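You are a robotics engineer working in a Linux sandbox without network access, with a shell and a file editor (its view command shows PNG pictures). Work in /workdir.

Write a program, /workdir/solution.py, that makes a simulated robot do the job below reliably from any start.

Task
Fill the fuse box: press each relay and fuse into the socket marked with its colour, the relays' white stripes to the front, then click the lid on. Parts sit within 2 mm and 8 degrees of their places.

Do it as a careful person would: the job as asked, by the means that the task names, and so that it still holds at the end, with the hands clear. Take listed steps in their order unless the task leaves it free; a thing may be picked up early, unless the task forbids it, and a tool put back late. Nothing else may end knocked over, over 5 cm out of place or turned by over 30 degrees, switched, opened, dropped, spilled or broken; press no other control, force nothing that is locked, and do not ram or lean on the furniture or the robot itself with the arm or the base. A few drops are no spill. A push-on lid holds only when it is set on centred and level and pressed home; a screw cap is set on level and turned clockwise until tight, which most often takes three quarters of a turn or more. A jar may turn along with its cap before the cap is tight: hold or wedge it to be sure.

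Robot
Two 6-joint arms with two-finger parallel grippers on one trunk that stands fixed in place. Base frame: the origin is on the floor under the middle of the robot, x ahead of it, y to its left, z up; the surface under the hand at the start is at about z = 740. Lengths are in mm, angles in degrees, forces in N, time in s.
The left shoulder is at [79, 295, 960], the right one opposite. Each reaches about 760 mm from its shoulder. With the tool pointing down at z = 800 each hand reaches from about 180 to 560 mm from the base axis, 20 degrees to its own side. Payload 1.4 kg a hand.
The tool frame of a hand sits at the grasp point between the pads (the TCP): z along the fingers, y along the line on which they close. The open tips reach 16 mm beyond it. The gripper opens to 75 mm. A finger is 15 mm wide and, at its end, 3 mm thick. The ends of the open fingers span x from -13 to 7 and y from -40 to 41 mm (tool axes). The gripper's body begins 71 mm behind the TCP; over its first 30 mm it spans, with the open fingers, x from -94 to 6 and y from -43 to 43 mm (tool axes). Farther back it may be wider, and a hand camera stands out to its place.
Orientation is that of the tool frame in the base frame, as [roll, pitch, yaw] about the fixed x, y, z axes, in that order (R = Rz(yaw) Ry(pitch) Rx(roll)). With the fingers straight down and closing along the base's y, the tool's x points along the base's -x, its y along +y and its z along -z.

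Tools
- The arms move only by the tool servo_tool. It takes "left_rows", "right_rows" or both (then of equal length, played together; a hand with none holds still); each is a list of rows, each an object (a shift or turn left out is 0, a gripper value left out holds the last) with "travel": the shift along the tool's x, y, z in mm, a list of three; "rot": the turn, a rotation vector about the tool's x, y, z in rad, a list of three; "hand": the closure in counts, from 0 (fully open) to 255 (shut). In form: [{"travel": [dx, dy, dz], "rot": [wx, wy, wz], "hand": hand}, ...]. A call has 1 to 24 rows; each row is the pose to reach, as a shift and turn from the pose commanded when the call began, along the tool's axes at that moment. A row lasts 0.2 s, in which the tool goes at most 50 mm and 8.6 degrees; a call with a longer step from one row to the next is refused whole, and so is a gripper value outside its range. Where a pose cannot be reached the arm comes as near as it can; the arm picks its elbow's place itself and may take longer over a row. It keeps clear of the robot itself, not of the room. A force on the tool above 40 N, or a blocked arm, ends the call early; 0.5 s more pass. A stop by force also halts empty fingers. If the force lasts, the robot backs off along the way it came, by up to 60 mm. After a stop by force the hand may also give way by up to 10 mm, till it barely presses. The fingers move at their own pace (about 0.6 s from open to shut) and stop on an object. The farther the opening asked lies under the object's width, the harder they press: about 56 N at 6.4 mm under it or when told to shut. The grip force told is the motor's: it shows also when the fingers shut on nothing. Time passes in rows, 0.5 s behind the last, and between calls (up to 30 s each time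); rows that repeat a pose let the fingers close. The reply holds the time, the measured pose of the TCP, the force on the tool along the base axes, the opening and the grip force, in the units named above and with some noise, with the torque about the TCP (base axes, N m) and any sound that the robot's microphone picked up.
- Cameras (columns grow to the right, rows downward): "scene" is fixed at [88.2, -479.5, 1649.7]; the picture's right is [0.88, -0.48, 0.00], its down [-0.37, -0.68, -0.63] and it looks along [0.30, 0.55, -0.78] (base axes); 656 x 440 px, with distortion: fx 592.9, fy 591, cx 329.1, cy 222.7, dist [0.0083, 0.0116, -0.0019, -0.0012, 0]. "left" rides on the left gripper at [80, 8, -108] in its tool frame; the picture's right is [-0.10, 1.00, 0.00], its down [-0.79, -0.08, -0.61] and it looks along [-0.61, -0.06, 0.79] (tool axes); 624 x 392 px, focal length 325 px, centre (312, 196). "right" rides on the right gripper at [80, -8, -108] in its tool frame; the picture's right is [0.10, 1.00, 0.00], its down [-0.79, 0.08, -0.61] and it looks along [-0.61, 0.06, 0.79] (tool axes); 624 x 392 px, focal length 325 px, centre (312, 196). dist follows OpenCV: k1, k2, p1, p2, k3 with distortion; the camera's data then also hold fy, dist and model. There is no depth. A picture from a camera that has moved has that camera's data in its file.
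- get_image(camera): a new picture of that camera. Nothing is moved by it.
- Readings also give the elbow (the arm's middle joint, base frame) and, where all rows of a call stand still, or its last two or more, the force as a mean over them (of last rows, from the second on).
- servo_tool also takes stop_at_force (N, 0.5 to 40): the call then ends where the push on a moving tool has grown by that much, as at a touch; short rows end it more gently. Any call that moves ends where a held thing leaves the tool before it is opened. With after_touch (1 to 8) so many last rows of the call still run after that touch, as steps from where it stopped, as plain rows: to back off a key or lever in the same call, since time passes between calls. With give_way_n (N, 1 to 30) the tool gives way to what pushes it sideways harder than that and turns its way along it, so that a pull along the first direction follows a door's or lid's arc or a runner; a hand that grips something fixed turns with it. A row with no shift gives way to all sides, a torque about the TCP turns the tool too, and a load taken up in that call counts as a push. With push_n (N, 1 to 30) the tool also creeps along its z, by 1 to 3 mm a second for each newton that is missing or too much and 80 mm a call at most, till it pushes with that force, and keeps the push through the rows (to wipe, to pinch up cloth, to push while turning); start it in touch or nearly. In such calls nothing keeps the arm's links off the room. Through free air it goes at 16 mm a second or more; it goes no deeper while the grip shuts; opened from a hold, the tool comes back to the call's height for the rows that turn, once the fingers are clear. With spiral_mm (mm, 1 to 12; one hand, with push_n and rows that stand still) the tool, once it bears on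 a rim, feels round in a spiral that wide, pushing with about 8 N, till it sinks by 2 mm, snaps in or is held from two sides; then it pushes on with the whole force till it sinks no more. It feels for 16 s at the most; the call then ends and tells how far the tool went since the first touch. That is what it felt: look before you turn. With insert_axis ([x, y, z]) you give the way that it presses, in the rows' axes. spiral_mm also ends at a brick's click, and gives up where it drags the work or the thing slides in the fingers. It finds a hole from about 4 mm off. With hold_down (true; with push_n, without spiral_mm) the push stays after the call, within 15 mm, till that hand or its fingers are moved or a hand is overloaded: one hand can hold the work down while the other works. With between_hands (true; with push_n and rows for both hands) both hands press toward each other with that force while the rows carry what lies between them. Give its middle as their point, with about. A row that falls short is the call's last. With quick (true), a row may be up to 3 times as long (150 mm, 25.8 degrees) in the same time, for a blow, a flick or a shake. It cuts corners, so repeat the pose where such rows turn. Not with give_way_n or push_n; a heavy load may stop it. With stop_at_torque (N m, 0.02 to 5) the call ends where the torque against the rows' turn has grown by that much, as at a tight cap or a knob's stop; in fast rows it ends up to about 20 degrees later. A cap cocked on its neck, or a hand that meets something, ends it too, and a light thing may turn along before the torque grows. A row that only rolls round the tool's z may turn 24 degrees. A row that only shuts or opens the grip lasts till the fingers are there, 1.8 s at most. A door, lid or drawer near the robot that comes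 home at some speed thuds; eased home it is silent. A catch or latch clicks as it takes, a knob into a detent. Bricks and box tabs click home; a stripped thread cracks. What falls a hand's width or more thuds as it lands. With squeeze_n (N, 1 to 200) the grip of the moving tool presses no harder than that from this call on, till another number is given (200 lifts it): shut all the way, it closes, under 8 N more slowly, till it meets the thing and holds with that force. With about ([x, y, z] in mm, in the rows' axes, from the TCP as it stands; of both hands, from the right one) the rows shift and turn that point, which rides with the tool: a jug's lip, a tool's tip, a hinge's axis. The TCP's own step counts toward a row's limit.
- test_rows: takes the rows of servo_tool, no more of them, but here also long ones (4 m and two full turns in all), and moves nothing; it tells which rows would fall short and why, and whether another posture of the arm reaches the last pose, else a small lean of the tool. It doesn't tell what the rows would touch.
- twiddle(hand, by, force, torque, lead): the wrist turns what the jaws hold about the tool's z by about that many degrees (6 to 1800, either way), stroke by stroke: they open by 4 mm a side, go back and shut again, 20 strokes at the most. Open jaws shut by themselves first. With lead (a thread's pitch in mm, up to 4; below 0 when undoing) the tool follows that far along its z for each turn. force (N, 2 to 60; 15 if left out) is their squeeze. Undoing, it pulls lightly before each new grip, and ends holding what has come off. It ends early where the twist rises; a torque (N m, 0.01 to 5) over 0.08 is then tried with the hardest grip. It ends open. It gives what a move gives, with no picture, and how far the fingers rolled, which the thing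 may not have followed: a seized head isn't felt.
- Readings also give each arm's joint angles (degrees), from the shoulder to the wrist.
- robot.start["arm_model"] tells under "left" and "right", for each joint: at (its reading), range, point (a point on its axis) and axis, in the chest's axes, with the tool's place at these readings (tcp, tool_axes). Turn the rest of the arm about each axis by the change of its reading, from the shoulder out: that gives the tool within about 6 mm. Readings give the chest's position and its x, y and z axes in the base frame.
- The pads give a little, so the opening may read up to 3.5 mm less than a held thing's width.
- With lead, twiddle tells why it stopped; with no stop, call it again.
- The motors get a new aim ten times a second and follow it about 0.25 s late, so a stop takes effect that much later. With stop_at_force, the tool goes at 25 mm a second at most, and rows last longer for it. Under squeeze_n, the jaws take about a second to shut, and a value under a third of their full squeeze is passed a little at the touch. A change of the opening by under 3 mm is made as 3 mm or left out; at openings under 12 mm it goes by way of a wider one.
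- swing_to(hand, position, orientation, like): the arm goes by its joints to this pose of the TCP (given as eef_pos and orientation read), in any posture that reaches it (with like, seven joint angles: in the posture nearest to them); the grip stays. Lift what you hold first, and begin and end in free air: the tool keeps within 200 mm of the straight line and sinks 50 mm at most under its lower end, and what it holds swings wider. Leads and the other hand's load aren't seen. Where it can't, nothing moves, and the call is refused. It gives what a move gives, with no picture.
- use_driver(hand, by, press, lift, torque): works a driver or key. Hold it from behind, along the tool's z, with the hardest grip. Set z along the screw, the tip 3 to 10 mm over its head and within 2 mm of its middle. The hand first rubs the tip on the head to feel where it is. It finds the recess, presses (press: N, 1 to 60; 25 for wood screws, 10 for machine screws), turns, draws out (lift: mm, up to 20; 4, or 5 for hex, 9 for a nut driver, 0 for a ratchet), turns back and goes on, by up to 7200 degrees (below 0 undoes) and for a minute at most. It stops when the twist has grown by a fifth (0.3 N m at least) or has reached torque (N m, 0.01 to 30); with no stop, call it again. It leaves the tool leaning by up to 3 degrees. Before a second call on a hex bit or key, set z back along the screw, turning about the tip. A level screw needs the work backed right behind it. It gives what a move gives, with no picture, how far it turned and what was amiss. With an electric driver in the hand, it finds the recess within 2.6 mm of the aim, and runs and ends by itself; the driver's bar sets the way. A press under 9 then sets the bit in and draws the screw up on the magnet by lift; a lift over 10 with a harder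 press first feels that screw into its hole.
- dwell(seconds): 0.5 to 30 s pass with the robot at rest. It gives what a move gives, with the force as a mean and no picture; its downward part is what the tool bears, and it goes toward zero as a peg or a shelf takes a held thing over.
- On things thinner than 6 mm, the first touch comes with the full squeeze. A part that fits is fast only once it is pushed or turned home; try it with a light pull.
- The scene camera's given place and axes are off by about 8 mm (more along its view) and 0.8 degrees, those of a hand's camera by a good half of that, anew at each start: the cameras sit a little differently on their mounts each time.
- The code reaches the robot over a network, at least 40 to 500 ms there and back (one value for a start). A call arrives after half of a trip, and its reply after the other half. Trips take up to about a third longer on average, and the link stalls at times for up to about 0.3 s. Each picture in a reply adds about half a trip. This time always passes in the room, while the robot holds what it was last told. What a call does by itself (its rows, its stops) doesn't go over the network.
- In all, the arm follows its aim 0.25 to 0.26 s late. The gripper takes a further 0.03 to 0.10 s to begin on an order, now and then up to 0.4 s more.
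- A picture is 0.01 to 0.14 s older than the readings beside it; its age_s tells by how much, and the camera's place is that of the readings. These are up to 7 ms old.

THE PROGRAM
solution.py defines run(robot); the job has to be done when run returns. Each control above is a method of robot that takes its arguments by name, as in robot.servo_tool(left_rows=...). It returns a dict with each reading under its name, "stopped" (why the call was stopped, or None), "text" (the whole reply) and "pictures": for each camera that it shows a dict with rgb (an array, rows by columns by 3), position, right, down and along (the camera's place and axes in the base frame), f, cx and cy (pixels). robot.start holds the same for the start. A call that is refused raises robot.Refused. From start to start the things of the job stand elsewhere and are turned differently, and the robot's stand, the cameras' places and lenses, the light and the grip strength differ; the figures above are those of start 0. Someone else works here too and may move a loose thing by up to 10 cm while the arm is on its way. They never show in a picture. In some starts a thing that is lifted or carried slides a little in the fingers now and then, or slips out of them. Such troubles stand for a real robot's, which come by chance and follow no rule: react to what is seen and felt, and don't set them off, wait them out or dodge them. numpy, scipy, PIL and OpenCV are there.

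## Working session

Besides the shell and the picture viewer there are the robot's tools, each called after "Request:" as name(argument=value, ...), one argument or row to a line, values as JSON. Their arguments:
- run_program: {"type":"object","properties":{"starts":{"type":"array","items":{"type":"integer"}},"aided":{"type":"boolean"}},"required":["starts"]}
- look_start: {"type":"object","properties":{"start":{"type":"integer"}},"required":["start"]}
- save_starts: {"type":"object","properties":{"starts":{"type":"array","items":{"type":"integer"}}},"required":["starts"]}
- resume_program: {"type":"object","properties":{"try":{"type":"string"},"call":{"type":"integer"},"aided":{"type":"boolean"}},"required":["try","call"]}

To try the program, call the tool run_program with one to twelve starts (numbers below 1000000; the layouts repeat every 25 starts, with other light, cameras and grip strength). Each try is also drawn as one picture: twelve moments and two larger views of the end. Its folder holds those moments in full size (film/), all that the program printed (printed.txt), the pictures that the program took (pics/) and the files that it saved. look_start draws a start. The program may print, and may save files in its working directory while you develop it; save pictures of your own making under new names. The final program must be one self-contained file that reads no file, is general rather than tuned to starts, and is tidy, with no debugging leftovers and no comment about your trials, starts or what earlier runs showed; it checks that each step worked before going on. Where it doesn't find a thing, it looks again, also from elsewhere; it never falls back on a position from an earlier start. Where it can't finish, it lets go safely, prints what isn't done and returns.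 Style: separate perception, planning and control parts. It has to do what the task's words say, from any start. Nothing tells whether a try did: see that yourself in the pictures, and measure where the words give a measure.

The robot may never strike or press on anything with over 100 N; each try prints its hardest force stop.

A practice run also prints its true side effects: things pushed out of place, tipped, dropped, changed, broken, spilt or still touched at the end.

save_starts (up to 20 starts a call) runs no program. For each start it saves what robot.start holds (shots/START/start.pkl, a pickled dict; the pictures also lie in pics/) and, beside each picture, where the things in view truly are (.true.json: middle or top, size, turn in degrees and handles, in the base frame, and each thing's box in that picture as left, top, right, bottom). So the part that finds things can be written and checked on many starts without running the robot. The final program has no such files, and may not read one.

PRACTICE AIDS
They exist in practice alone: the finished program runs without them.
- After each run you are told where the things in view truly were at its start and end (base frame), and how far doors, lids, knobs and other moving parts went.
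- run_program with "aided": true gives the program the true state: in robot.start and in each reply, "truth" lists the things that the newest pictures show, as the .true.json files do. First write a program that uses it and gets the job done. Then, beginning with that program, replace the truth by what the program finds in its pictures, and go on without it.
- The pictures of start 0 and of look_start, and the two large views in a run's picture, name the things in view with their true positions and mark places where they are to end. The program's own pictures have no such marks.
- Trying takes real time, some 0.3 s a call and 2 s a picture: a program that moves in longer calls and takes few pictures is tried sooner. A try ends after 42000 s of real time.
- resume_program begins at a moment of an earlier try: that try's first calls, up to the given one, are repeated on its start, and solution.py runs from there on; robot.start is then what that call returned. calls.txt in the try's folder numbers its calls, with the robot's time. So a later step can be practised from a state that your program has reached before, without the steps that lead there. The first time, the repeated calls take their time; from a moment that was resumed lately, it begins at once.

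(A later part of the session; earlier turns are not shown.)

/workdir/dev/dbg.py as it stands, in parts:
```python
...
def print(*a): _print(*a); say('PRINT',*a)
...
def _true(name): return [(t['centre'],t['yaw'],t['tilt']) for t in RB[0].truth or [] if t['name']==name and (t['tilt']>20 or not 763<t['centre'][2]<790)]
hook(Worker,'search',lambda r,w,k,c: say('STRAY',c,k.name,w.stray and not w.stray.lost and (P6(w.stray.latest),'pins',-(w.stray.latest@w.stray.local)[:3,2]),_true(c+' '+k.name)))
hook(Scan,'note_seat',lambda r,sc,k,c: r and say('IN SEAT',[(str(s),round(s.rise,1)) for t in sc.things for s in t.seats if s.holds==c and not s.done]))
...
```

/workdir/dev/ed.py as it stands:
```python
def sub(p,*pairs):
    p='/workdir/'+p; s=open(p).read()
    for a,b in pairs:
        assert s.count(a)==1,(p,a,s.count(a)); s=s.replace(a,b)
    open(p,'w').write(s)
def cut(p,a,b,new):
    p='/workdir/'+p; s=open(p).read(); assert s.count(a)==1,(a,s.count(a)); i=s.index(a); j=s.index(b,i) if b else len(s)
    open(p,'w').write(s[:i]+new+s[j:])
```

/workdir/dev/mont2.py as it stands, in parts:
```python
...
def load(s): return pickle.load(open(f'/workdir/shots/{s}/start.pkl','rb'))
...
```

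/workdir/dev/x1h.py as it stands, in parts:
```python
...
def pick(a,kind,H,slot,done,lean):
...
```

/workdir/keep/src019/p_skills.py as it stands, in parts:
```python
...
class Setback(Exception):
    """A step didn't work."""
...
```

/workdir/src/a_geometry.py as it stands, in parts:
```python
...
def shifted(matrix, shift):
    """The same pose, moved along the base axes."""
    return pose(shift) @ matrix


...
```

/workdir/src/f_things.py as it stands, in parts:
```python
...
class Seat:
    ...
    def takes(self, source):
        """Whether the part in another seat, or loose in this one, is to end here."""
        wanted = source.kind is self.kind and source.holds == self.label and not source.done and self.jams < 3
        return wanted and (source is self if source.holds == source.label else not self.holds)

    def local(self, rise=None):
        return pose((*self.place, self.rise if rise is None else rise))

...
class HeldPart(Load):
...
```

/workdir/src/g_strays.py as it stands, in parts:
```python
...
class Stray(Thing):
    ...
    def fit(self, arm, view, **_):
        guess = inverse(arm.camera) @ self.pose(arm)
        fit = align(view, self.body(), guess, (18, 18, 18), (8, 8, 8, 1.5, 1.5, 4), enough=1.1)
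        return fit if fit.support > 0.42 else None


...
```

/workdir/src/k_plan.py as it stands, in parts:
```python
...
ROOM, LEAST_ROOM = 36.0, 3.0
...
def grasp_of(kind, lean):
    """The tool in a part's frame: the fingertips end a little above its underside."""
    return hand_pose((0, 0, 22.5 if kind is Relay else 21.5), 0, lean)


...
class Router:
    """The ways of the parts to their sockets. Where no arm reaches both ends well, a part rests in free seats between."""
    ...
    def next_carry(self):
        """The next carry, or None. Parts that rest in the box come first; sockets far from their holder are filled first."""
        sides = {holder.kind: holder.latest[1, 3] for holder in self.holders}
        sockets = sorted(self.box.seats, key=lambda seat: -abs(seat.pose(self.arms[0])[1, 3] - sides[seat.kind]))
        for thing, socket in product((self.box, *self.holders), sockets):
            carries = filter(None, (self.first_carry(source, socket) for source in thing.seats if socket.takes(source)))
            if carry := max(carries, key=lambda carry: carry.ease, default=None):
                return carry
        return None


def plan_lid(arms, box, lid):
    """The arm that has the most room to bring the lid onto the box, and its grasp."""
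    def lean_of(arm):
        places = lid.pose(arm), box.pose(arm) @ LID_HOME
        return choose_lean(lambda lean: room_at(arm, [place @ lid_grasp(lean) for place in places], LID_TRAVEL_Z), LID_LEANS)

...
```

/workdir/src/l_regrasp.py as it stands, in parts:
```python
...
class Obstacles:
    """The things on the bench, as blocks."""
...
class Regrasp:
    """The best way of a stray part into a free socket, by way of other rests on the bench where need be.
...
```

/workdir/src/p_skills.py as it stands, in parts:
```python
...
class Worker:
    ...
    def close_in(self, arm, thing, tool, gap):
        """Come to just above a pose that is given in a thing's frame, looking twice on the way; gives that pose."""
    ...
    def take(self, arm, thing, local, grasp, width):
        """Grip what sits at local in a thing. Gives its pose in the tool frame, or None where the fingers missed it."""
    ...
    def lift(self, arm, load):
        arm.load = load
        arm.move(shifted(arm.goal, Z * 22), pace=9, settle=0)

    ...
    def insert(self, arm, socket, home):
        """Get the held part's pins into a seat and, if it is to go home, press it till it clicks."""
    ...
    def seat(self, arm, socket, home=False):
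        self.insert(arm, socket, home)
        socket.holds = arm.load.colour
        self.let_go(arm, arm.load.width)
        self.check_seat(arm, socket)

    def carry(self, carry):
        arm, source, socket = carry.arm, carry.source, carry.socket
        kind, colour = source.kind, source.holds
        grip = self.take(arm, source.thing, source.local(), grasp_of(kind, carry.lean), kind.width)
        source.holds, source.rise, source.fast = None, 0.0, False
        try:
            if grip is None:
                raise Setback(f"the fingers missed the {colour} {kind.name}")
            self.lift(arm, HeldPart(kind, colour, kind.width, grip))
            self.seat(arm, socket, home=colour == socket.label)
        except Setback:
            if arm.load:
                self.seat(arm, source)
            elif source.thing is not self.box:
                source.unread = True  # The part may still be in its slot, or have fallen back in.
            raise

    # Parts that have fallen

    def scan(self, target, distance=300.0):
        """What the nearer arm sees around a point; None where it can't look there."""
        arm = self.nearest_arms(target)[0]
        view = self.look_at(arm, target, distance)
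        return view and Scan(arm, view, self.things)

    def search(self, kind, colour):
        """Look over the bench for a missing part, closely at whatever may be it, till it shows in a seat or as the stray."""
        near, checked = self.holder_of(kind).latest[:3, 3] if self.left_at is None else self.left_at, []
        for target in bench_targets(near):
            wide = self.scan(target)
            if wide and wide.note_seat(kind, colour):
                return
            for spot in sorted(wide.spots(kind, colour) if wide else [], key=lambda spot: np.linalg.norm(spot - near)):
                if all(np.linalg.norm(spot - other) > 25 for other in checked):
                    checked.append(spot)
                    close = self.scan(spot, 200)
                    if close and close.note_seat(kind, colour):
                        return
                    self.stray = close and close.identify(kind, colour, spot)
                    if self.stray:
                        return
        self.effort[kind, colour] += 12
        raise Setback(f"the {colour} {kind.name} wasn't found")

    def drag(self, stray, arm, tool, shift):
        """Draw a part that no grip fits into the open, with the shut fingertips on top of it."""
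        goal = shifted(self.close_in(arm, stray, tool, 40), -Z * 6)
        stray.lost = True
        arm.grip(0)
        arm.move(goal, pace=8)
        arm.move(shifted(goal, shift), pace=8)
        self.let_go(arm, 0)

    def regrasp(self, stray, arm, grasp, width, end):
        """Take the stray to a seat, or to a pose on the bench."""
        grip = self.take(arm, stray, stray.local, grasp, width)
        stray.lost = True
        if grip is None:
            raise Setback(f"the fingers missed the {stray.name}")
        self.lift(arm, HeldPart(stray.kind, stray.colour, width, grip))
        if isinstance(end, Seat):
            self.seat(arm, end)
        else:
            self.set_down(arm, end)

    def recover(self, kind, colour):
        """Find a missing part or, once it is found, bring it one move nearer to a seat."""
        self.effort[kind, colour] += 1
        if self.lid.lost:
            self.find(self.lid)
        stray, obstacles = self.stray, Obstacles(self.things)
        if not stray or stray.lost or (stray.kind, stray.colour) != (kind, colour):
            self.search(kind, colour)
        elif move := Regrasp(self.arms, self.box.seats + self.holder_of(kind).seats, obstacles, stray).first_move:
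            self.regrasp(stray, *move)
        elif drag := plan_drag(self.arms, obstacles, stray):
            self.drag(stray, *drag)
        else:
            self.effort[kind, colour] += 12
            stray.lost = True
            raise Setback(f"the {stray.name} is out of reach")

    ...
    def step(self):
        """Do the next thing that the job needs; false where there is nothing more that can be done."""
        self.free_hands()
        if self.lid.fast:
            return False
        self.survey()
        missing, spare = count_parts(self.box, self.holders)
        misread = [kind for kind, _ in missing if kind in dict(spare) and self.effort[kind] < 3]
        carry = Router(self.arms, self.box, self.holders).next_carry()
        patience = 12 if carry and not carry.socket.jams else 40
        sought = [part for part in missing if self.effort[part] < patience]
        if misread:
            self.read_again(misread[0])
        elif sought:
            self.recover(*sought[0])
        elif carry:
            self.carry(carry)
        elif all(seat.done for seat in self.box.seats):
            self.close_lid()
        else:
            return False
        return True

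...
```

```bash
cd /workdir/dev; cat > t94.py <<'EOF'
import pickle,sys,glob,numpy as np
def show(run,a,b,side,name):
    print(run); L=pickle.load(open(f'/workdir/runs/{run}/log.pkl','rb'))
    for e in L:
        if a<=e['n']<=b:
            if e['name']=='get_image':
                print(e['n'],[(t['name'],t['centre'],t['yaw'],t['tilt']) for t in e['r'].get('truth') or [] if name in t['name'] and t['centre'][2]>783 and t['centre'][0]>480 ])
            else: print(e['n'],'   ',e['r']['time_s'],e['r'][side+'_eef_pos'],e['r'][side+'_orientation'],e['r'][side+'_ft_force'],e['r'][side+'_finger_gap'],e['r'].get('heard'))
show('029_start4',458,475,'left','red fuse'); show('029_start4',551,566,'left','red fuse')
show('027_start11',203,219,'right','fuse'); show('027_start5',258,270,'right','fuse')
EOF
python t94.py | cut -c1-200; grep -h "see [a-z]* \(fuse\|relay\) \(left\|right\)" ../runs/02[3-9]*/trace.txt | grep -v "see fuse\|see relay" | sed -E 's/.*see ([a-z]+ [a-z]+) .*sup ([0-9.]+).*/\1 \2/; s/.*see ([a-z]+ [a-z]+) .*NONE/\1 0/' | sort | awk '{k=$1" "$2; a[k]=a[k]" "$3} END{for(k in a) print k, a[k]}'
```

```text
029_start4
458     1022.3 [499.9, 111.2, 798.6] [177.7, 22.2, 178.2] [1.9, -0.7, 3.7] 7.8 None
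459 [('red fuse', [499.0, 104.0, 787.0], -90.0, 4)]
460     1025.5 [499.4, 112.3, 793.0] [177.4, 22.0, 178.1] [-11.5, 3.9, 24.2] 7.8 None
461     1027.1 [498.0, 113.1, 788.5] [177.1, 21.6, 178.0] [-9.6, 1.4, 29.2] 7.8 None
462     1028.9 [497.3, 113.2, 786.6] [177.1, 21.5, 178.0] [-12.0, 0.7, 33.6] 7.8 None
463     1030.8 [500.1, 111.8, 794.9] [177.4, 22.1, 178.1] [-9.9, 2.3, 6.7] 7.8 None
464     1032.8 [500.9, 111.0, 798.7] [177.8, 21.9, 178.3] [1.6, -1.2, -16.9] 7.8 None
465     1035.1 [499.1, 110.0, 810.3] [178.0, 30.0, 177.8] [0.1, 0.5, 1.8] 7.8 None
466 [('red fuse', [500.0, 105.0, 800.0], -90.0, 5)]
467     1041.7 [498.5, 110.0, 801.7] [177.9, 25.5, 178.4] [-6.3, 3.6, 2.2] 7.8 None
468     1045.5 [500.7, 111.8, 799.4] [177.9, 20.7, 178.8] [3.0, -1.9, 2.8] 7.8 None
469 [('red fuse', [499.0, 104.0, 787.0], -90.0, 4)]
470     1048.7 [499.8, 112.5, 794.2] [177.5, 20.6, 178.4] [-9.9, 3.5, 26.3] 7.8 None
471     1050.4 [498.6, 112.6, 790.4] [177.0, 20.5, 178.2] [-8.6, 1.2, 28.6] 7.8 None
472     1052.1 [498.1, 113.3, 787.6] [176.9, 20.3, 178.1] [-15.0, 2.8, 33.8] 7.8 None
473     1054.0 [500.5, 111.9, 795.7] [177.2, 20.9, 178.2] [-10.6, 1.1, 7.0] 7.8 None
474     1056.1 [501.0, 110.8, 799.6] [177.6, 20.9, 178.4] [-3.3, 2.3, -19.1] 7.8 None
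475     1058.4 [497.5, 111.4, 812.1] [178.0, 33.0, 178.7] [0.4, 0.1, 2.1] 7.8 None
029_start4
551     1229.4 [501.7, 111.4, 799.1] [176.5, 23.1, 178.2] [1.9, -1.1, 6.0] 7.8 None
552 [('red fuse', [499.0, 104.0, 787.0], -90.0, 5)]
553     1232.4 [501.2, 112.0, 795.7] [176.2, 23.1, 178.1] [-6.0, -0.1, 25.7] 7.8 None
554     1234.0 [499.7, 112.7, 790.7] [175.8, 22.7, 177.9] [-8.1, 1.6, 29.5] 7.8 None
555     1235.7 [498.7, 113.2, 789.2] [175.8, 22.7, 177.8] [-10.0, 0.6, 33.3] 7.8 None
556     1237.6 [501.7, 112.0, 797.5] [176.1, 23.4, 177.9] [-9.8, 1.5, 6.0] 7.8 None
557     1239.7 [502.4, 111.0, 801.3] [176.7, 23.3, 178.3] [-1.6, 2.3, -19.0] 7.8 None
558     1241.9 [496.5, 110.0, 810.6] [176.9, 37.9, 177.4] [-1.3, 0.3, 0.1] 7.8 None
559 [('red fuse', [497.0, 105.0, 802.0], -90.0, 11)]
560     1248.4 [499.5, 111.0, 799.2] [177.3, 27.0, 177.9] [2.7, -1.7, 2.5] 7.8 None
561 [('red fuse', [498.0, 104.0, 787.0], -90.0, 1)]
562     1251.6 [499.4, 111.9, 789.9] [176.9, 27.1, 177.7] [-5.9, 1.8, 21.1] 7.8 snap
563     1253.3 [499.9, 111.9, 792.8] [177.0, 27.4, 177.8] [4.1, -2.9, 0.1] 7.8 None
564     1254.7 [498.9, 112.3, 791.8] [177.0, 27.3, 177.8] [2.6, -1.5, -0.5] 23.8 None
565     1257.0 [499.3, 111.8, 835.5] [177.0, 27.4, 177.7] [-0.1, -0.5, -1.4] 23.8 None
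566 []
027_start11
203     372.2 [501.5, -23.0, 805.1] [178.4, 19.5, 178.3] [4.4, 3.0, 4.4] 7.7 None
204 [('yellow fuse', [499.0, -26.0, 788.0], -90.0, 5)]
205     374.8 [500.4, -23.4, 798.7] [178.5, 19.5, 178.3] [-1.5, -0.8, 21.9] 7.7 None
206     376.2 [500.5, -24.4, 797.6] [178.6, 19.5, 178.2] [-4.5, -1.3, 25.8] 7.7 None
207     377.6 [499.8, -24.8, 794.4] [178.9, 19.3, 178.3] [-4.7, -2.2, 28.4] 7.7 None
208     379.1 [498.4, -26.2, 790.5] [179.2, 19.0, 178.4] [-8.0, -3.6, 30.7] 7.7 None
209     380.5 [498.0, -26.8, 789.0] [179.5, 18.9, 178.5] [-4.8, -2.0, 35.9] 7.7 None
210     382.6 [501.8, -24.5, 800.9] [179.0, 19.8, 178.2] [-9.0, -4.4, 6.1] 7.7 None
211     384.4 [502.6, -23.5, 804.7] [178.9, 19.8, 178.1] [-8.8, -5.6, -16.3] 7.7 None
212     386.5 [494.2, -23.0, 819.8] [178.3, 33.8, 177.7] [1.0, -0.2, 1.0] 7.7 None
213 [('yellow fuse', [495.0, -26.0, 803.0], -90.0, 10)]
214     392.0 [500.2, -23.9, 806.3] [178.5, 23.0, 178.1] [4.6, 2.8, 5.1] 7.7 None
215 [('yellow fuse', [498.0, -26.0, 789.0], -90.0, 1)]
216     394.5 [499.9, -24.6, 798.3] [178.8, 22.9, 178.1] [-3.7, -2.2, 21.2] 7.7 None
217     396.0 [499.6, -24.2, 793.8] [179.0, 23.1, 178.2] [-3.2, -1.2, 23.7] 7.7 snap
218     397.6 [500.7, -24.1, 797.9] [178.8, 23.3, 178.1] [-7.9, -5.1, -0.4] 7.7 None
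219     399.3 [500.7, -24.0, 798.1] [178.8, 23.3, 178.1] [-1.3, -0.1, 0.7] 23.7 None
027_start5
258     427.6 [500.7, -55.8, 808.4] [-176.8, 30.7, -178.9] [-2.8, -0.5, 5.4] 7.8 None
259 [('orange fuse', [497.0, -56.0, 788.0], -89.0, 5)]
260     430.0 [500.4, -56.6, 803.9] [-176.4, 30.7, -178.8] [-10.2, -3.2, 25.8] 7.8 None
261     431.4 [499.6, -57.3, 799.9] [-176.1, 30.6, -178.7] [-8.4, -1.5, 29.7] 7.8 None
262     432.9 [498.7, -57.9, 796.8] [-175.8, 30.8, -178.6] [-9.7, -2.7, 34.2] 7.8 None
263     434.5 [501.7, -56.3, 805.6] [-176.6, 31.2, -178.9] [-6.3, -0.2, 8.0] 7.8 None
264     436.3 [502.9, -56.0, 816.8] [-176.8, 31.1, -179.0] [1.4, 1.7, -2.5] 7.8 None
265     438.3 [495.8, -54.5, 824.4] [-177.1, 35.7, -178.5] [0.8, 0.9, 1.4] 7.8 None
266 [('orange fuse', [494.0, -56.0, 804.0], -89.0, 8)]
267     443.5 [503.7, -55.9, 809.4] [-176.8, 26.4, -179.8] [-5.8, -4.6, 2.0] 7.8 None
268 [('orange fuse', [498.0, -56.0, 789.0], -90.0, 1)]
269     445.9 [503.7, -56.6, 799.5] [-176.7, 26.5, -179.7] [-2.3, -0.5, 16.5] 7.8 snap
270     447.4 [504.0, -55.9, 801.9] [-176.7, 26.5, -179.7] [-0.9, 0.1, 0.5] 7.8 None
yellow fuse  0.58 0.68 0.69 0.69 0.70 0.70 0.70 0.71 0.74 0.76 0.79 0.79 0.79 0.81 0.82 0.83 0.84 0.84 0.86 0.88 0.88 0.88 0.88 0.89 0.90 0.93 0.98 0.99
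red fuse  0.84 0.85 0.89 0.90
purple relay  0.99 1.00 1.00 1.00 1.00 1.00
orange fuse  0.54 0.69 0.71 0.71 0.72 0.72 0.73 0.73 0.74 0.74 0.76 0.77 0.77 0.78 0.79 0.79 0.79 0.79 0.79 0.79 0.80 0.80 0.80 0.80 0.80 0.82 0.84 0.86 0.87 0.88 0.89 0.92 0.93 0.93 0.93 0.94 0.95 0.96 0.96 0.97 0.98 0.98
black relay  0.67 0.72 0.77 0.79 0.82 0.88 0.92 0.93 0.94 0.95 0.96 0.97 0.99 1.00
green fuse  0 0 0.57 0.64 0.67 0.71 0.75 0.77 0.80 0.85 0.86 0.89 0.89 0.90 0.90 0.94 0.94 0.95 0.97
grey relay  0 0 0 0.43 0.44 0.44 0.46 0.46 0.47 0.58 0.60 0.61 0.63 0.65 0.67 0.67 0.68 0.68 0.69 0.70 0.70 0.71 0.71 0.72 0.72 0.72 0.73 0.73 0.75 0.75 0.75 0.76 0.77 0.77 0.79 0.80 0.82 0.83 0.84 0.85 0.85 0.86 0.86 0.88 0.88 0.89 0.89 0.89 0.90 0.90 0.90 0.90 0.91 0.91 0.92 0.92 0.93 0.93 0.93 0.93 0.93 0.93 0.93 0.93 0.94 0.94 0.94 0.94 0.94 0.95 0.95 0.95 0.96 0.96 0.97 0.97 0.97 0.98 0.98 0.98 0.98 0.98 0.98 0.99 0.99 1.00 1.00
```

```bash
cd /workdir/dev; cat > /tmp/e.py <<'EOF'
import sys; sys.path.insert(0,'/workdir/dev')
from ed import *
sub('src/g_strays.py',("return fit if fit.support > 0.42 else None","return fit if fit.support > 0.5 else None"))
sub('src/p_skills.py',
("""        goal = shifted(self.close_in(arm, stray, tool, 40), -Z * 6)
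        stray.lost = True
""","""        goal = shifted(self.close_in(arm, stray, tool, 40), -Z * 6)
"""),
("""        grip = self.take(arm, stray, stray.local, grasp, width)
        stray.lost = True
""","""        grip = self.take(arm, stray, stray.local, grasp, width)
"""),
("""        stray, obstacles = self.stray, Obstacles(self.things)
        if not stray or stray.lost or (stray.kind, stray.colour) != (kind, colour):
            self.search(kind, colour)
        elif move := Regrasp(""","""        stray, self.stray, obstacles = self.stray, None, Obstacles(self.things)
        if not stray or (stray.kind, stray.colour) != (kind, colour):
            return self.search(kind, colour)
        self.left_at = stray.latest[:3, 3]
        if move := Regrasp("""),
("""            self.effort[kind, colour] += 12
            stray.lost = True
""","""            self.effort[kind, colour] += 12
"""))
cut('src/p_skills.py','    def carry(self, carry):','    # Parts that have fallen','''    def pick(self, carry):
        arm, source = carry.arm, carry.source
        kind, colour = source.kind, source.holds
        grip = self.take(arm, source.thing, source.local(), grasp_of(kind, carry.lean), kind.width)
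        source.holds, source.rise, source.fast = None, 0.0, False
        if grip is None:
            source.unread = source.thing is not self.box
            raise Setback(f"the fingers missed the {colour} {kind.name}")
        self.lift(arm, HeldPart(kind, colour, kind.width, grip))

    def carry(self, carry):
        arm, source, socket = carry.arm, carry.source, carry.socket
        try:
            self.pick(carry)
            self.seat(arm, socket, home=arm.load.colour == socket.label)
        except Setback:
            if arm.load:
                self.seat(arm, source)
            elif source.thing is not self.box and not source.holds:
                source.unread = True  # The part may still be in its slot, or have fallen back in.
            raise

''')
sub('src/p_skills.py',("            source.unread = source.thing is not self.box\n",""),
("""        carry = Router(self.arms, self.box, self.holders).next_carry()
""","""        router = Router(self.arms, self.box, self.holders)
        carry = router.next_carry()
"""),
("""            self.carry(carry)
        elif all(""","""            self.carry(carry)
        elif stranded := router.stranded():
            self.pick(stranded)  # The next step lays it on the bench, from where it goes on like a fallen part.
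        elif all("""))
sub('src/k_plan.py',('''                return carry
        return None
''','''                return carry
        return None

    def stranded(self):
        """A carry that only lifts a part which a socket asks for, for when no way by seats is left; or None."""
        lifts = (self.carry(source, source) for thing in (self.box, *self.holders) for source in thing.seats
                 if any(socket.takes(source) for socket in self.box.seats))
        return next((lift for lift in lifts if lift.room > LEAST_ROOM), None)
'''))
sub('dev/dbg.py',("w.stray and not w.stray.lost and (","w.stray and ("))
EOF
python /tmp/e.py; cd ..; dev/mk.sh; cat src/b_shapes.py | sed -n 75,200p; cat src/d_camera.py src/e_colours.py
```

```text
        return (enter < leave) & (leave > 0) & (enter < 1 - (2 * margin + 2) / np.linalg.norm(ray, axis=1))


class Mark:
    """A printed rectangle on a face; sides names its clean edges: front, rear, left, right."""

    def __init__(self, place, size, colour, sides="frlr", weight=1.0):
        self.pose = pose(place)
        self.half = np.array([size[0], size[1], 0.0]) / 2
        self.colour, self.sides, self.weight = colour, sides, weight

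    def faces(self, eye):
        if apply(inverse(self.pose), eye)[2] > 0:
            yield apply(self.pose, CORNER_SIGNS[[0, 2, 6, 4]] * self.half), np.array(PAINT[self.colour])

    def lines(self, eye):
        if unit(apply(inverse(self.pose), eye))[2] < 0.1:
            return
        for flag, out, along in zip(self.sides, (-X, X, Y, -Y), (Y, Y, X, X)):
            if flag != "-":
                ends = apply(self.pose, [(out - along) * self.half, (out + along) * self.half])
                yield ends, self.pose[:3, :3] @ out, 0.0, BRIGHTER, self.weight


def placed(pieces, where):
    """Fresh pieces of a part, moved to their place in a larger shape."""
    for piece in pieces:
        piece.pose = where @ piece.pose
    return pieces


class Relay:
    """A part's origin is the middle of its body's underside; its pins reach below that."""
    name, colours = "relay", ("black", "grey", "purple")
    length, width, height, pins = 28.0, 28.0, 26.0, 12.0
    blades = [(-8, 0, 6.3, 0.8), (0, 8.4, 6.3, 0.8), (0, -8.4, 6.3, 0.8), (8.5, 0, 0.8, 6.3)]

    @staticmethod
    def pieces(colour, close=False):
        return [Block((0, 0, 13), (27.8, 27.8, 26), colour, radius=1.5),
                Mark((-9.7, 0, 26), (5.35, 22.4), "white"),
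                Mark((5, 0, 26), (12, 17), "print" if colour == "grey" else "socket", sides="----")]


class Fuse:
    name, colours = "fuse", ("yellow", "green", "orange", "red", "blue")
    length, width, height, pins = 30.0, 9.0, 22.0, 12.0
    blades = [(-8, 0, 8, 0.8), (8, 0, 8, 0.8)]

    @staticmethod
    def pieces(colour, close=False):
        return [Block((0, 0, 9.25), (28.4, 8.1, 18.5), colour, radius=0.5, joined=1),
                Block((0, 0, 20.1), (29.9, 9.2, 3.2), "some fuse", radius=0.5, creases=close, joined=0 if close else -1)]


def whole_part(kind, colour):
    """A part with its pins, which show only while it is in no seat."""
    pieces = kind.pieces(colour)
    if kind is Fuse:
        pieces[1].colour = colour
    return pieces + [Block((x, y, -kind.pins / 2), (*size, kind.pins), "pin", joined=1, weight=0.5) for x, y, *size in kind.blades]


HOLDER_HEIGHT = 20.0
HOLDER_SIZE = {Relay: (104, 160), Fuse: (106, 170)}
HOLDER_SLOTS = {Relay: [(-29, 58), (-29, 0), (-29, -58), (29, 29), (29, -29)],
                Fuse: [(x, y) for x in (-29, 29) for y in (69, 23, -23, -69)]}
BOX_HEIGHT = 36.0
SOCKETS = {Relay: [(31.5, 100.0 - 50 * i) for i in range(5)],
           Fuse: [(-22.55, 30.48 * (3.5 - i)) for i in range(8)]}
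LABEL_X = {Relay: 4.4, Fuse: -44.7}


def holder_pieces(kind):
    """A holder's origin is the middle of its top."""
    return [Block((0, 0, -HOLDER_HEIGHT / 2), (*HOLDER_SIZE[kind], HOLDER_HEIGHT), "holder", creases=True)]


def label_mark(kind, y):
    if kind is Relay:
        return Mark((LABEL_X[Relay], y, 0), (10.9, 40.6), "print", sides="f-lr", weight=0.5)
    return Mark((LABEL_X[Fuse], y, 0), (10.4, 24.5), "some fuse")


def box_pieces():
    """The box's origin is the middle of its printed top."""
    pieces = [Block((-1, 0, -BOX_HEIGHT / 2), (116, 254, BOX_HEIGHT), "box", weight=0),
              Block((-1, 0, 2 - BOX_HEIGHT), (30, 306, 4), "box", weight=0)]
    for x, y in SOCKETS[Fuse]:
        pieces += [Mark((x, y, 0), (31.3, 11.5), "socket", sides="-rlr"), label_mark(Fuse, y)]
    for x, y in SOCKETS[Relay]:
        pieces += [Mark((x, y, 0), (30.6, 30.6), "socket", sides="-rlr"),
                   Mark((14.1, y, 0), (4.2, 22.5), "white"), label_mark(Relay, y)]
    return pieces


LID_HEIGHT = 45.0
LID_HOME = pose((-1, 0, 35.8))
HANDLE = np.array([15.5, 66.0, 21.7])


def lid_pieces():
    """The lid's origin is the middle of its clear top, under the handle."""
    return [Block((0, 0, -LID_HEIGHT / 2), (125.3, 266, LID_HEIGHT), "clear", radius=2.0, weight=0.5),
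            Block((0, 0, HANDLE[2] / 2), HANDLE, "handle", radius=2.0)]

# ======================================================================================
# Perception: the hand's own place in its camera
# ======================================================================================

# A finger's outline in the tool frame, y counted outward from its pad: down its back, round the tip, up its far edge.
FINGER_OUTLINE = np.array([(6.1, 20.8, -43.5), (6.0, 7.7, -11.6), (5.8, 3.0, 15.3), (6.5, 0.3, 16.0),
                           (-5.0, 0.1, 16.1), (-18.0, 0.2, 2.1), (-36.5, 1.4, -18.9)])
FINGER_BACKS = [[(6.5, 0, 16), (6, 3, 16), (6, 7.7, -11.6), (6, 0, -11.6)],
                [(6, 0, -11.6), (6, 7.7, -11.6), (6, 25, -52), (6, 25, -66), (6, 0, -66)]]
FINGER_PAD = [(6.5, 0, 16), (-5, 0, 16), (-18, 0, 2), (-65, 1, -50), (6, 0, -66)]
CROSSBAR = [(10, -75, -61), (10, 75, -61), (10, 75, -100), (10, -75, -100)]
TIPS = pose(Z * 16)
WRIST = np.array([-44.0, 0.0, -186.0])
HAND_CORNERS = np.r_[(80, 0, -108) + CORNER_SIGNS * (11, 18, 11), (-44, 0, -86) + CORNER_SIGNS * (50, 43, 15)]


class Edge:
    """A single edge of an outline."""
    weight = 1.0

    def __init__(self, ends, out):
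        self.ends, self.out = ends, out

    def lines(self, eye):
        yield self.ends, self.out, 0.0, ANY_CONTRAST, self.weight


def on_finger(points, sign, gap):
    return (np.array(points, float) + Y * gap / 2) * (1, sign, 1)


def fit_fingers(view, mount, gap):
    """The tool frame as the camera really sees it, found from the outline of the fingers."""
    pieces = []
    for sign in (-1, 1):
        outline = on_finger(FINGER_OUTLINE, sign, gap)
        pieces += [Edge(outline[i:i + 2], out) for i, out in enumerate([sign * Y] * 2 + [X + Z] + [-sign * Y] * 3)]
    return align(view, pieces, inverse(mount), (14, 14, 16), (5, 5, 5, 0.01, 0.01, 0.01), enough=1.1)


def cover_hand(view, mount, gap, pads=True):
    """Mask the gripper in a view; without the pads, what lies between them stays in sight."""
    view.covered[:] = 0
    seen = inverse(mount)
    view.cover(apply(seen, CROSSBAR))
    for sign in (-1, 1):
        for outline in FINGER_BACKS + [FINGER_PAD] * pads:
            view.cover(apply(seen, on_finger(outline, sign, gap)), margin=3 * pads)


# ======================================================================================
# Perception: colours
# ======================================================================================

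HUES = {"red": 0, "orange": 22, "yellow": 51, "green": 131, "blue": 216, "purple": 268}
WOOD_HUE = 36


def patch(view, seen, middle, size):
    """The colours on a rectangle or in a box of a shape; None where much of it is out of sight."""
    grid = np.stack(np.meshgrid(*(np.linspace(-s / 2, s / 2, 15 if s else 1) for s in size)), -1).reshape(-1, 3)
    pixels = view.pixels(apply(seen, grid + middle))
    usable = view.usable(pixels)
    return np.maximum(view.colours(pixels[None])[0][usable], 0) if usable.mean() > 0.8 else None


def purity(colours):
    return np.ptp(colours, axis=-1) / (colours.max(-1) + 40)


def hue(colours):
    red, green, blue = np.moveaxis(colours, -1, 0)
    return np.degrees(np.arctan2(np.sqrt(3) * (green - blue), 2 * red - green - blue))


def hue_gap(colours, name):
    return np.abs((hue(colours) - HUES.get(name, WOOD_HUE) + 180) % 360 - 180)


def vivid(colours):
    """A patch's colour where lettering and glare wash it out least."""
    return np.median(colours[np.argsort(-purity(colours))[:len(colours) // 5]], axis=0)


def brightness(colours):
    return colours @ (0.3, 0.59, 0.11)


def name_colour(kind, colours, middle_grey=0.0):
    """Which of a kind's colours a lettered patch has; a brightness between them tells grey from black."""
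    colour = vivid(colours)
    name = min((name for name in kind.colours if name in HUES), key=lambda name: hue_gap(colour, name))
    if kind is Relay and (purity(colour) < 0.21 or hue_gap(colour, name) > 35):
        return "grey" if np.percentile(brightness(colours), 10) > middle_grey else "black"
    return name


def label_colour(view, seen, kind, y):
    """The colour that the box's label asks for at the socket at y."""
    middle = LABEL_X[kind], y, 0
    if kind is Relay:
        label, plate = patch(view, seen, middle, (7, 36, 0)), patch(view, seen, (SOCKETS[kind][0][0], y, 0), (26, 26, 0))
        return None if label is None or plate is None else name_colour(kind, label, 0.86 * np.median(plate))
    label, number = patch(view, seen, middle, (5, 20, 0)), patch(view, seen, middle, (5, 10, 0))
    if label is None or number is None:
        return None
    name = name_colour(kind, label)
    # In bright light orange pales to yellow, but its number is white where yellow's is black.
    return "orange" if name == "yellow" and number.mean() > 0.98 * label.mean() else name


def part_colour(view, seen, kind, holder_grey):
    """The colour of an upright part: a relay's by its top, a fuse's by its shaded front.

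    Gives None where the place doesn't show, and an empty name where no part stands there.
    """
    face = patch(view, seen, *(((0, 0, kind.height), (24, 24, 0)) if kind is Relay else ((-14.2, 0, 9), (0, 5, 14))))
    if face is None:
        return None
    colour = name_colour(kind, face, 0.92 * holder_grey)
    outline = Fit(view, kind.pieces(colour), seen, (1, 1, 0.5, 1, 1, 2), reaches=(3, 2)).support
    there = outline > 0.58 if kind is Relay else outline > 0.3 and np.median(purity(face)) > 0.2
    return colour if there else ""


def top_brightness(view, seen, pieces):
    """How bright the top of a shape's first block is, where the others don't hide it."""
    grid = np.stack(np.meshgrid(*(np.linspace(-half + 4, half - 4, 21) for half in pieces[0].half[:2]), 0), -1).reshape(-1, 3)
    for piece in pieces[1:]:
        if isinstance(piece, Block):
            grid = grid[~piece.hides(inverse(seen)[:3, 3], grid, 1.0)]
    pixels = view.pixels(apply(seen, grid))
    values = brightness(view.colours(pixels[None])[0])[view.usable(pixels)]
    return np.percentile(values, 65) if len(values) > 30 else None
```

```bash
cd /workdir; cp -r src keep/src030; sed -n 40,80p src/a_geometry.py; cat src/c_vision.py
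```

```text
def apply(matrix, points):
    return np.asarray(points, float) @ matrix[:3, :3].T + matrix[:3, 3]


def shifted(matrix, shift):
    """The same pose, moved along the base axes."""
    return pose(shift) @ matrix


def raised(matrix, z):
    """The same pose, lifted to a height if it is below that."""
    return shifted(matrix, Z * max(z - matrix[2, 3], 0))


def level_pose(place, yaw):
    return pose(place, turn_about(Z * yaw))


def yaw_of(matrix):
    return np.degrees(np.arctan2(matrix[1, 0] - matrix[0, 1], matrix[0, 0] + matrix[1, 1]))


def difference(first, second):
    """Shift and turn vector, along the base axes, that lead from one pose to another."""
    return second[:3, 3] - first[:3, 3], turn_vector(second[:3, :3] @ first[:3, :3].T)


def unit(vectors):
    return vectors / (np.linalg.norm(vectors, axis=-1, keepdims=True) + 1e-9)


def hand_pose(place, yaw, lean):
    """The tool with its fingers down, leaning forward by lean, and its camera toward the front."""
    return pose(place, turn_about(Z * yaw) @ turn_about(-Y * lean) @ POINTING_DOWN)


def between(first, second, share):
    shift, turn = difference(first, second)
    return pose(first[:3, 3] + share * shift, turn_about(share * turn) @ first[:3, :3])


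# ======================================================================================
# Perception: finding a shape in a picture and fitting its pose
# ======================================================================================

def colour_balance(picture):
    """Gains for red, green and blue that give the bench its usual colour."""
    rgb, gains = picture["rgb"][::2, ::2].reshape(-1, 3).astype(float), np.ones(3)
    for _ in range(3):
        red, green, blue = (rgb * gains).T
        wood = (red > 1.07 * green) & (green > 1.12 * blue) & (red < 2.3 * blue) & (red > 60)
        if wood.mean() > 0.02:
            gains = np.array(PAINT["wood"]) / np.median(rgb[wood], axis=0)
    return gains


class View:
    """One picture. told is the camera's pose by the readings; covered marks useless pixels."""

    def __init__(self, picture, balance=np.ones(3)):
        self.rgb = np.minimum(picture["rgb"] * balance, 255 * balance.min()).astype(np.float32)
        self.focal = np.array([picture["f"], picture.get("fy", picture["f"])])
        self.centre = np.array([picture["cx"], picture["cy"]]) - 0.5
        self.distortion = np.array(picture.get("dist", np.zeros(5)), float)
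        axes = np.array([picture["right"], picture["down"], picture["along"]]).T
        self.told = pose(picture["position"], Rotation.from_matrix(axes).as_matrix())
        self.covered = np.zeros(self.rgb.shape[:2], np.uint8)

    def pixels(self, points):
        """Where points given in the camera's frame show."""
        flat = points[..., :2] / np.maximum(points[..., 2:], 1e-3)
        if self.distortion.any():
            k1, k2, p1, p2, k3 = self.distortion
            x, y = np.clip(flat[..., 0], -2, 2), np.clip(flat[..., 1], -2, 2)
            r2 = x * x + y * y
            gain = 1 + r2 * (k1 + r2 * (k2 + r2 * k3))
            flat = np.stack([x * gain + 2 * p1 * x * y + p2 * (r2 + 2 * x * x),
                             y * gain + 2 * p2 * x * y + p1 * (r2 + 2 * y * y)], -1)
        return np.clip(flat * self.focal + self.centre, -5000, 5000)

    def colours(self, pixels, image=None):
        """The picture's values at a two-dimensional array of pixels."""
        image = self.rgb if image is None else image
        return cv2.remap(image, pixels.astype(np.float32), None, cv2.INTER_CUBIC, borderMode=cv2.BORDER_REPLICATE)

    def usable(self, pixels):
        rows, columns = self.covered.shape
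        u, v = np.round(pixels[..., 0]).astype(int), np.round(pixels[..., 1]).astype(int)
        inside = (u >= 3) & (u < columns - 3) & (v >= 3) & (v < rows - 3)
        return inside & (self.covered[np.clip(v, 0, rows - 1), np.clip(u, 0, columns - 1)] == 0)

    def cover(self, points, margin=3):
        """Mark the hull of points in the camera's frame as useless."""
        hull = cv2.convexHull(np.round(self.pixels(points)).astype(np.int32))
        cv2.fillConvexPoly(self.covered, hull, 1)
        cv2.polylines(self.covered, [hull], True, 1, 2 * margin + 1)


class EdgePoints:
    """Points along the edges of a shape that show in a view."""
    SPACING = 3.0

    def __init__(self, view, pieces, seen):
        eye = inverse(seen)[:3, 3]
        rows = []
        for owner, piece in enumerate(pieces):
            for ends, out, radius, contrast, weight in piece.lines(eye) if piece.weight else ():
                length = np.linalg.norm(np.diff(view.pixels(apply(seen, ends)), axis=0))
                if length < 4:
                    continue
                count = int(min((length - 4) / self.SPACING + 1, 60))
                share = (2 + (length - 4) * (np.arange(count) + 0.5) / count) / length
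                points = ends[0] + share[:, None] * (ends[1] - ends[0])
                along = unit(ends[1] - ends[0])
                across = unit(np.cross(along, ends[0] - eye))
                across *= np.sign(across @ out)
                rest = np.r_[across, along, contrast, weight, owner]
                rows.append(np.c_[points + radius * across, np.tile(rest, (count, 1))])
        table = np.vstack(rows) if rows else np.zeros((0, 14))
        in_camera = apply(seen, table[:, :3])
        keep = view.usable(view.pixels(in_camera)) & (in_camera[:, 2] > 20)
        for owner, piece in enumerate(pieces):
            if isinstance(piece, Block):
                keep &= ~piece.hides(eye, table[:, :3], 1.0) | (table[:, 13] == owner) | self.rests_on(piece, table)
        table = table[keep]
        self.points, self.across, self.along = table[:, :3], table[:, 3:6], table[:, 6:9]
        self.contrast, self.weight, self.owner = table[:, 9:12], table[:, 12], table[:, 13].astype(int)

    @staticmethod
    def rests_on(block, table):
        return apply(inverse(block.pose), table[:, :3])[:, 2] > block.half[2] - 0.7

    def normals(self, view, seen):
        """Each point's pixel and the outward direction there."""
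        at = view.pixels(apply(seen, self.points))
        normal = unit(view.pixels(apply(seen, self.points + 0.1 * self.along)) - at)[:, ::-1] * (1, -1)
        outward = view.pixels(apply(seen, self.points + 0.1 * self.across)) - at
        return at, normal * np.sign((outward * normal).sum(1))[:, None]

    def search(self, view, seen, reach):
        """For each point: the nearby edge in the picture, its normal, and how clear it is."""
        at, normal = self.normals(view, seen)
        tangent = normal[:, ::-1] * (1, -1)
        steps = np.arange(-2 * reach - 4, 2 * reach + 5) / 2
        line = at[:, None] + steps[None, :, None] * normal[:, None]
        profile = sum(view.colours(line + side * tangent[:, None]) for side in (-1.5, -0.5, 0.5, 1.5)) / 4
        slope = (profile[:, :-4] + profile[:, 1:-3] - profile[:, 3:-1] - profile[:, 4:]) / 3
        steps = steps[2:-2]
        directed = self.contrast.any(1)[:, None]
        response = np.where(directed, np.einsum("nsc,nc->ns", slope, self.contrast), np.linalg.norm(slope, axis=2))
        middle = response[:, 1:-1]
        peak = (middle >= response[:, :-2]) & (middle > response[:, 2:]) & (middle > 0)
        merit = peak * np.sqrt(np.maximum(middle, 0)) * np.exp(-0.5 * (steps[1:-1] / (0.8 * reach)) ** 2)
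        best, each = merit.argmax(1) + 1, np.arange(len(at))
        before, top, after = (response[each, best + k] for k in (-1, 0, 1))
        offset = steps[best] + 0.25 * (before - after) / np.minimum(before - 2 * top + after, -1e-6)
        clear = np.clip((top - 2.5) / 8, 0, 1) * (merit.max(1) > 0)
        return at + np.clip(offset, -reach - 1, reach + 1)[:, None] * normal, normal, clear


class Fit:
    """A shape's pose in the camera's frame, fitted to the edges in a view.

    freedom is how far the pose may be off the guess along and about the shape's x, y and z.
    support is the share of edge points that were found, count how many that is; strain is the squared
    distance from the guess in units of freedom.
    """
    SCATTER = 1.0

    def __init__(self, view, pieces, guess, freedom, reaches=(7, 5, 3, 2, 2), start=np.eye(4)):
        self.seen, self.support, self.count, self.strain = guess @ start, 0.0, 0, 0.0
        stiffness = np.diag(1 / np.array(freedom, float) ** 2)
        for reach in reaches:
            self.edges = EdgePoints(view, pieces, self.seen)
            if len(self.edges.points) < 6:
                self.support, self.count = 0.0, 0
                return
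            targets, normals, clear = self.edges.search(view, self.seen, reach)
            for tolerance in (reach, reach / 2, reach / 3.5):
                errors = self.step(view, targets, normals, clear, tolerance, guess, stiffness)
            self.found = (np.abs(errors) < 0.9) & (clear > 0.15)
            self.support, self.count = self.found.mean(), int(self.found.sum())
        off = inverse(guess) @ self.seen
        self.strain = np.sum((np.r_[off[:3, 3], turn_vector(off)] / freedom) ** 2)

    def step(self, view, targets, normals, clear, tolerance, guess, stiffness):
        points = self.edges.points
        in_camera = apply(self.seen, points)
        errors = ((targets - view.pixels(in_camera)) * normals).sum(1)
        scaled = normals * view.focal / in_camera[:, 2:]
        push = np.c_[scaled, -(scaled * in_camera[:, :2]).sum(1) / in_camera[:, 2]] @ self.seen[:3, :3]
        jacobian = np.c_[push, np.cross(points, push) * np.pi / 180]
        weights = self.edges.weight * clear / (1 + (errors / tolerance) ** 2) ** 2 / self.SCATTER ** 2
        off = inverse(guess) @ self.seen
        self.information = jacobian.T @ (jacobian * weights[:, None]) + stiffness
        pull = jacobian.T @ (errors * weights) - stiffness @ np.r_[off[:3, 3], turn_vector(off)]
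        change = np.linalg.solve(self.information, pull)
        self.seen = self.seen @ pose(change[:3], turn_about(change[3:]))
        return errors - jacobian @ change


def likely_poses(view, pieces, guess, span, turns=((0, 0, 0),), count=4):
    """The poses, shifted by up to span along the shape's axes, at which most of its edges meet contrast."""
    smooth = cv2.GaussianBlur(view.rgb, (0, 0), 1.5)
    slopes = [cv2.Sobel(smooth, cv2.CV_32F, 1 - k, k, scale=1 / 8) for k in (0, 1)]
    peaks = []
    for turn in turns:
        seen = guess @ pose(turn=turn_about(turn))
        edges = EdgePoints(view, pieces, seen)
        if len(edges.points) < 6:
            continue
        some = slice(None, None, len(edges.points) // 150 + 1)
        step = max(3.5 * np.median(apply(seen, edges.points)[:, 2]) / view.focal[0], max(span) / 12)
        grid = np.stack(np.meshgrid(*(np.arange(-(s // step), s // step + 1) * step for s in span), indexing="ij"), -1)
        pixels = view.pixels(apply(seen, edges.points[some]) + (grid.reshape(-1, 1, 3) @ guess[:3, :3].T))
        normal, contrast = edges.normals(view, seen)[1][some], edges.contrast[some]
        slope = -sum(view.colours(pixels, slopes[k]) * normal[:, k:k + 1] for k in (0, 1))
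        response = np.where(contrast.any(1), (slope * contrast).sum(2), np.linalg.norm(slope, axis=2))
        scores = np.sqrt(np.clip(response, 0, 16)).mean(1).reshape(grid.shape[:3])
        for at in map(tuple, np.argwhere(scores == maximum_filter(scores, 3))):
            peaks.append((scores[at], guess @ pose(grid[at], turn_about(turn))))
    return [place for _, place in sorted(peaks, key=lambda peak: -peak[0])[:count]]


def best_of(fits):
    return max(fits, key=lambda fit: fit.count * fit.support ** 2, default=None)


def align(view, pieces, guess, span, freedom, turns=((0, 0, 0),), enough=0.88):
    """Fit a shape at a guess; where that fails, at the likeliest poses around it."""
    fit = Fit(view, pieces, guess, freedom)
    if fit.support >= enough:
        return fit
    return best_of([fit] + [Fit(view, pieces, start, freedom) for start in likely_poses(view, pieces, guess, span, turns)])


def tint(rgb):
    """A colour without its brightness."""
    rgb = np.asarray(rgb, np.float32) + 4
    return rgb / rgb.sum(-1, keepdims=True)


def shades(image):
    """How much like wood, how grey and how bright each pixel is; shadows change only the last."""
    near = [np.exp(-((tint(image) - tint(PAINT[name])) ** 2).sum(-1) / 0.065 ** 2) for name in ("wood", "white")]
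    return 100 * np.dstack([*near, 0.6 * np.log(image.max(2) + 20.0)]).astype(np.float32)


def draw_flat(pieces, eye, half, cell):
    """A shape on the bench as it shows from the eye on the level plane through its origin."""
    fine = 3
    size = (2 * np.array(half) + 1) * fine
    canvas = np.full((*size, 3), PAINT["wood"], np.uint8)
    order = sorted(pieces, key=lambda piece: (piece.pose[2, 3] + piece.half[2] > 1,
                                              isinstance(piece, Mark), -np.linalg.norm(piece.pose[:3, 3] - eye)))
    for piece in order:
        for outline, paint in piece.faces(eye):
            flat = eye[:2] + (outline[:, :2] - eye[:2]) * (eye[2] / (eye[2] - outline[:, 2:]))
            corners = (flat / cell * fine + (size - 1) / 2)[:, ::-1]
            cv2.fillConvexPoly(canvas, np.round(corners * 16).astype(np.int32), paint.tolist(), shift=4)
    return cv2.resize(shades(canvas), None, fx=1 / fine, fy=1 / fine, interpolation=cv2.INTER_AREA)


def likeness(image, valid, template):
    """Correlation of a template with the valid part of an image, lowered where little is valid."""
    def slide(picture, kernel):
        return cv2.matchTemplate(np.ascontiguousarray(picture), np.ascontiguousarray(kernel), cv2.TM_CCORR)

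    ones = np.ones(template.shape[:2], np.float32)
    template = template - template.mean((0, 1))
    image = (image - image[valid > 0].mean(0)) * valid[..., None]
    count = slide(valid, ones) + 1e-3
    cross, image_spread = slide(image, template), slide((image ** 2).sum(2), ones)
    template_spread = slide(valid, (template ** 2).sum(2))
    for channel in range(image.shape[2]):
        image_sum, template_sum = slide(image[..., channel], ones), slide(valid, template[..., channel])
        cross -= image_sum * template_sum / count
        image_spread -= image_sum ** 2 / count
        template_spread -= template_sum ** 2 / count
    score = cross / np.sqrt(np.maximum(image_spread, 30 * count) * np.maximum(template_spread, 30 * count))
    return score * np.sqrt(np.minimum(count / (0.6 * ones.size), 1))


def search_bench(view, camera, pieces, guess, span, turns, cell):
    """The likeliest level poses of a shape within span of a guess, tried at some turns; best first."""
    corners = np.vstack([piece.corners() for piece in pieces if isinstance(piece, Block)])
    half = np.ceil((np.abs(corners[:, :2]).max(0) + 14) / cell).astype(int)
    wide = half + int(np.ceil(span / cell))
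    grid = np.dstack(np.meshgrid(*(np.arange(-n, n + 1) * cell for n in wide), [0.0], indexing="ij"))
    distance = np.linalg.norm(camera[:3, 3] - guess[:3, 3])
    smooth = cv2.GaussianBlur(shades(view.rgb), (0, 0), max(0.5 * cell * view.focal[0] / distance, 0.5))
    peaks = []
    for turn in turns:
        frame = guess @ level_pose((0, 0, 0), turn)
        in_camera = apply(inverse(camera) @ frame, grid)
        pixels = view.pixels(in_camera)
        valid = (view.usable(pixels) & (in_camera[..., 2] > 20)).astype(np.float32)
        if valid.sum() < 100:
            continue
        template = draw_flat(pieces, apply(inverse(frame), camera[:3, 3]), half, cell)
        scores = likeness(view.colours(pixels, smooth), valid, cv2.GaussianBlur(template, (0, 0), 0.6))
        for at in np.argwhere((scores == cv2.dilate(scores, np.ones((5, 5)))) & (scores > 0.3)):
            peaks.append((scores[tuple(at)], frame @ pose((*((at - wide + half) * cell), 0))))
    return [place for _, place in sorted(peaks, key=lambda peak: -peak[0])]


def locate(view, camera, pieces, guess, span, turns, cell=3.0):
    """The best fit of a level shape near a guess, or None."""
    freedom = (15, 15, 15, 4, 4, 6)
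    fit = best_of(Fit(view, pieces, inverse(camera) @ place, freedom, reaches=(12, 9, 7, 5, 3, 2, 2))
                  for place in search_bench(view, camera, pieces, guess, span, turns, cell)[:6])
    return fit and align(view, pieces, fit.seen, (15, 15, 15), freedom)
```

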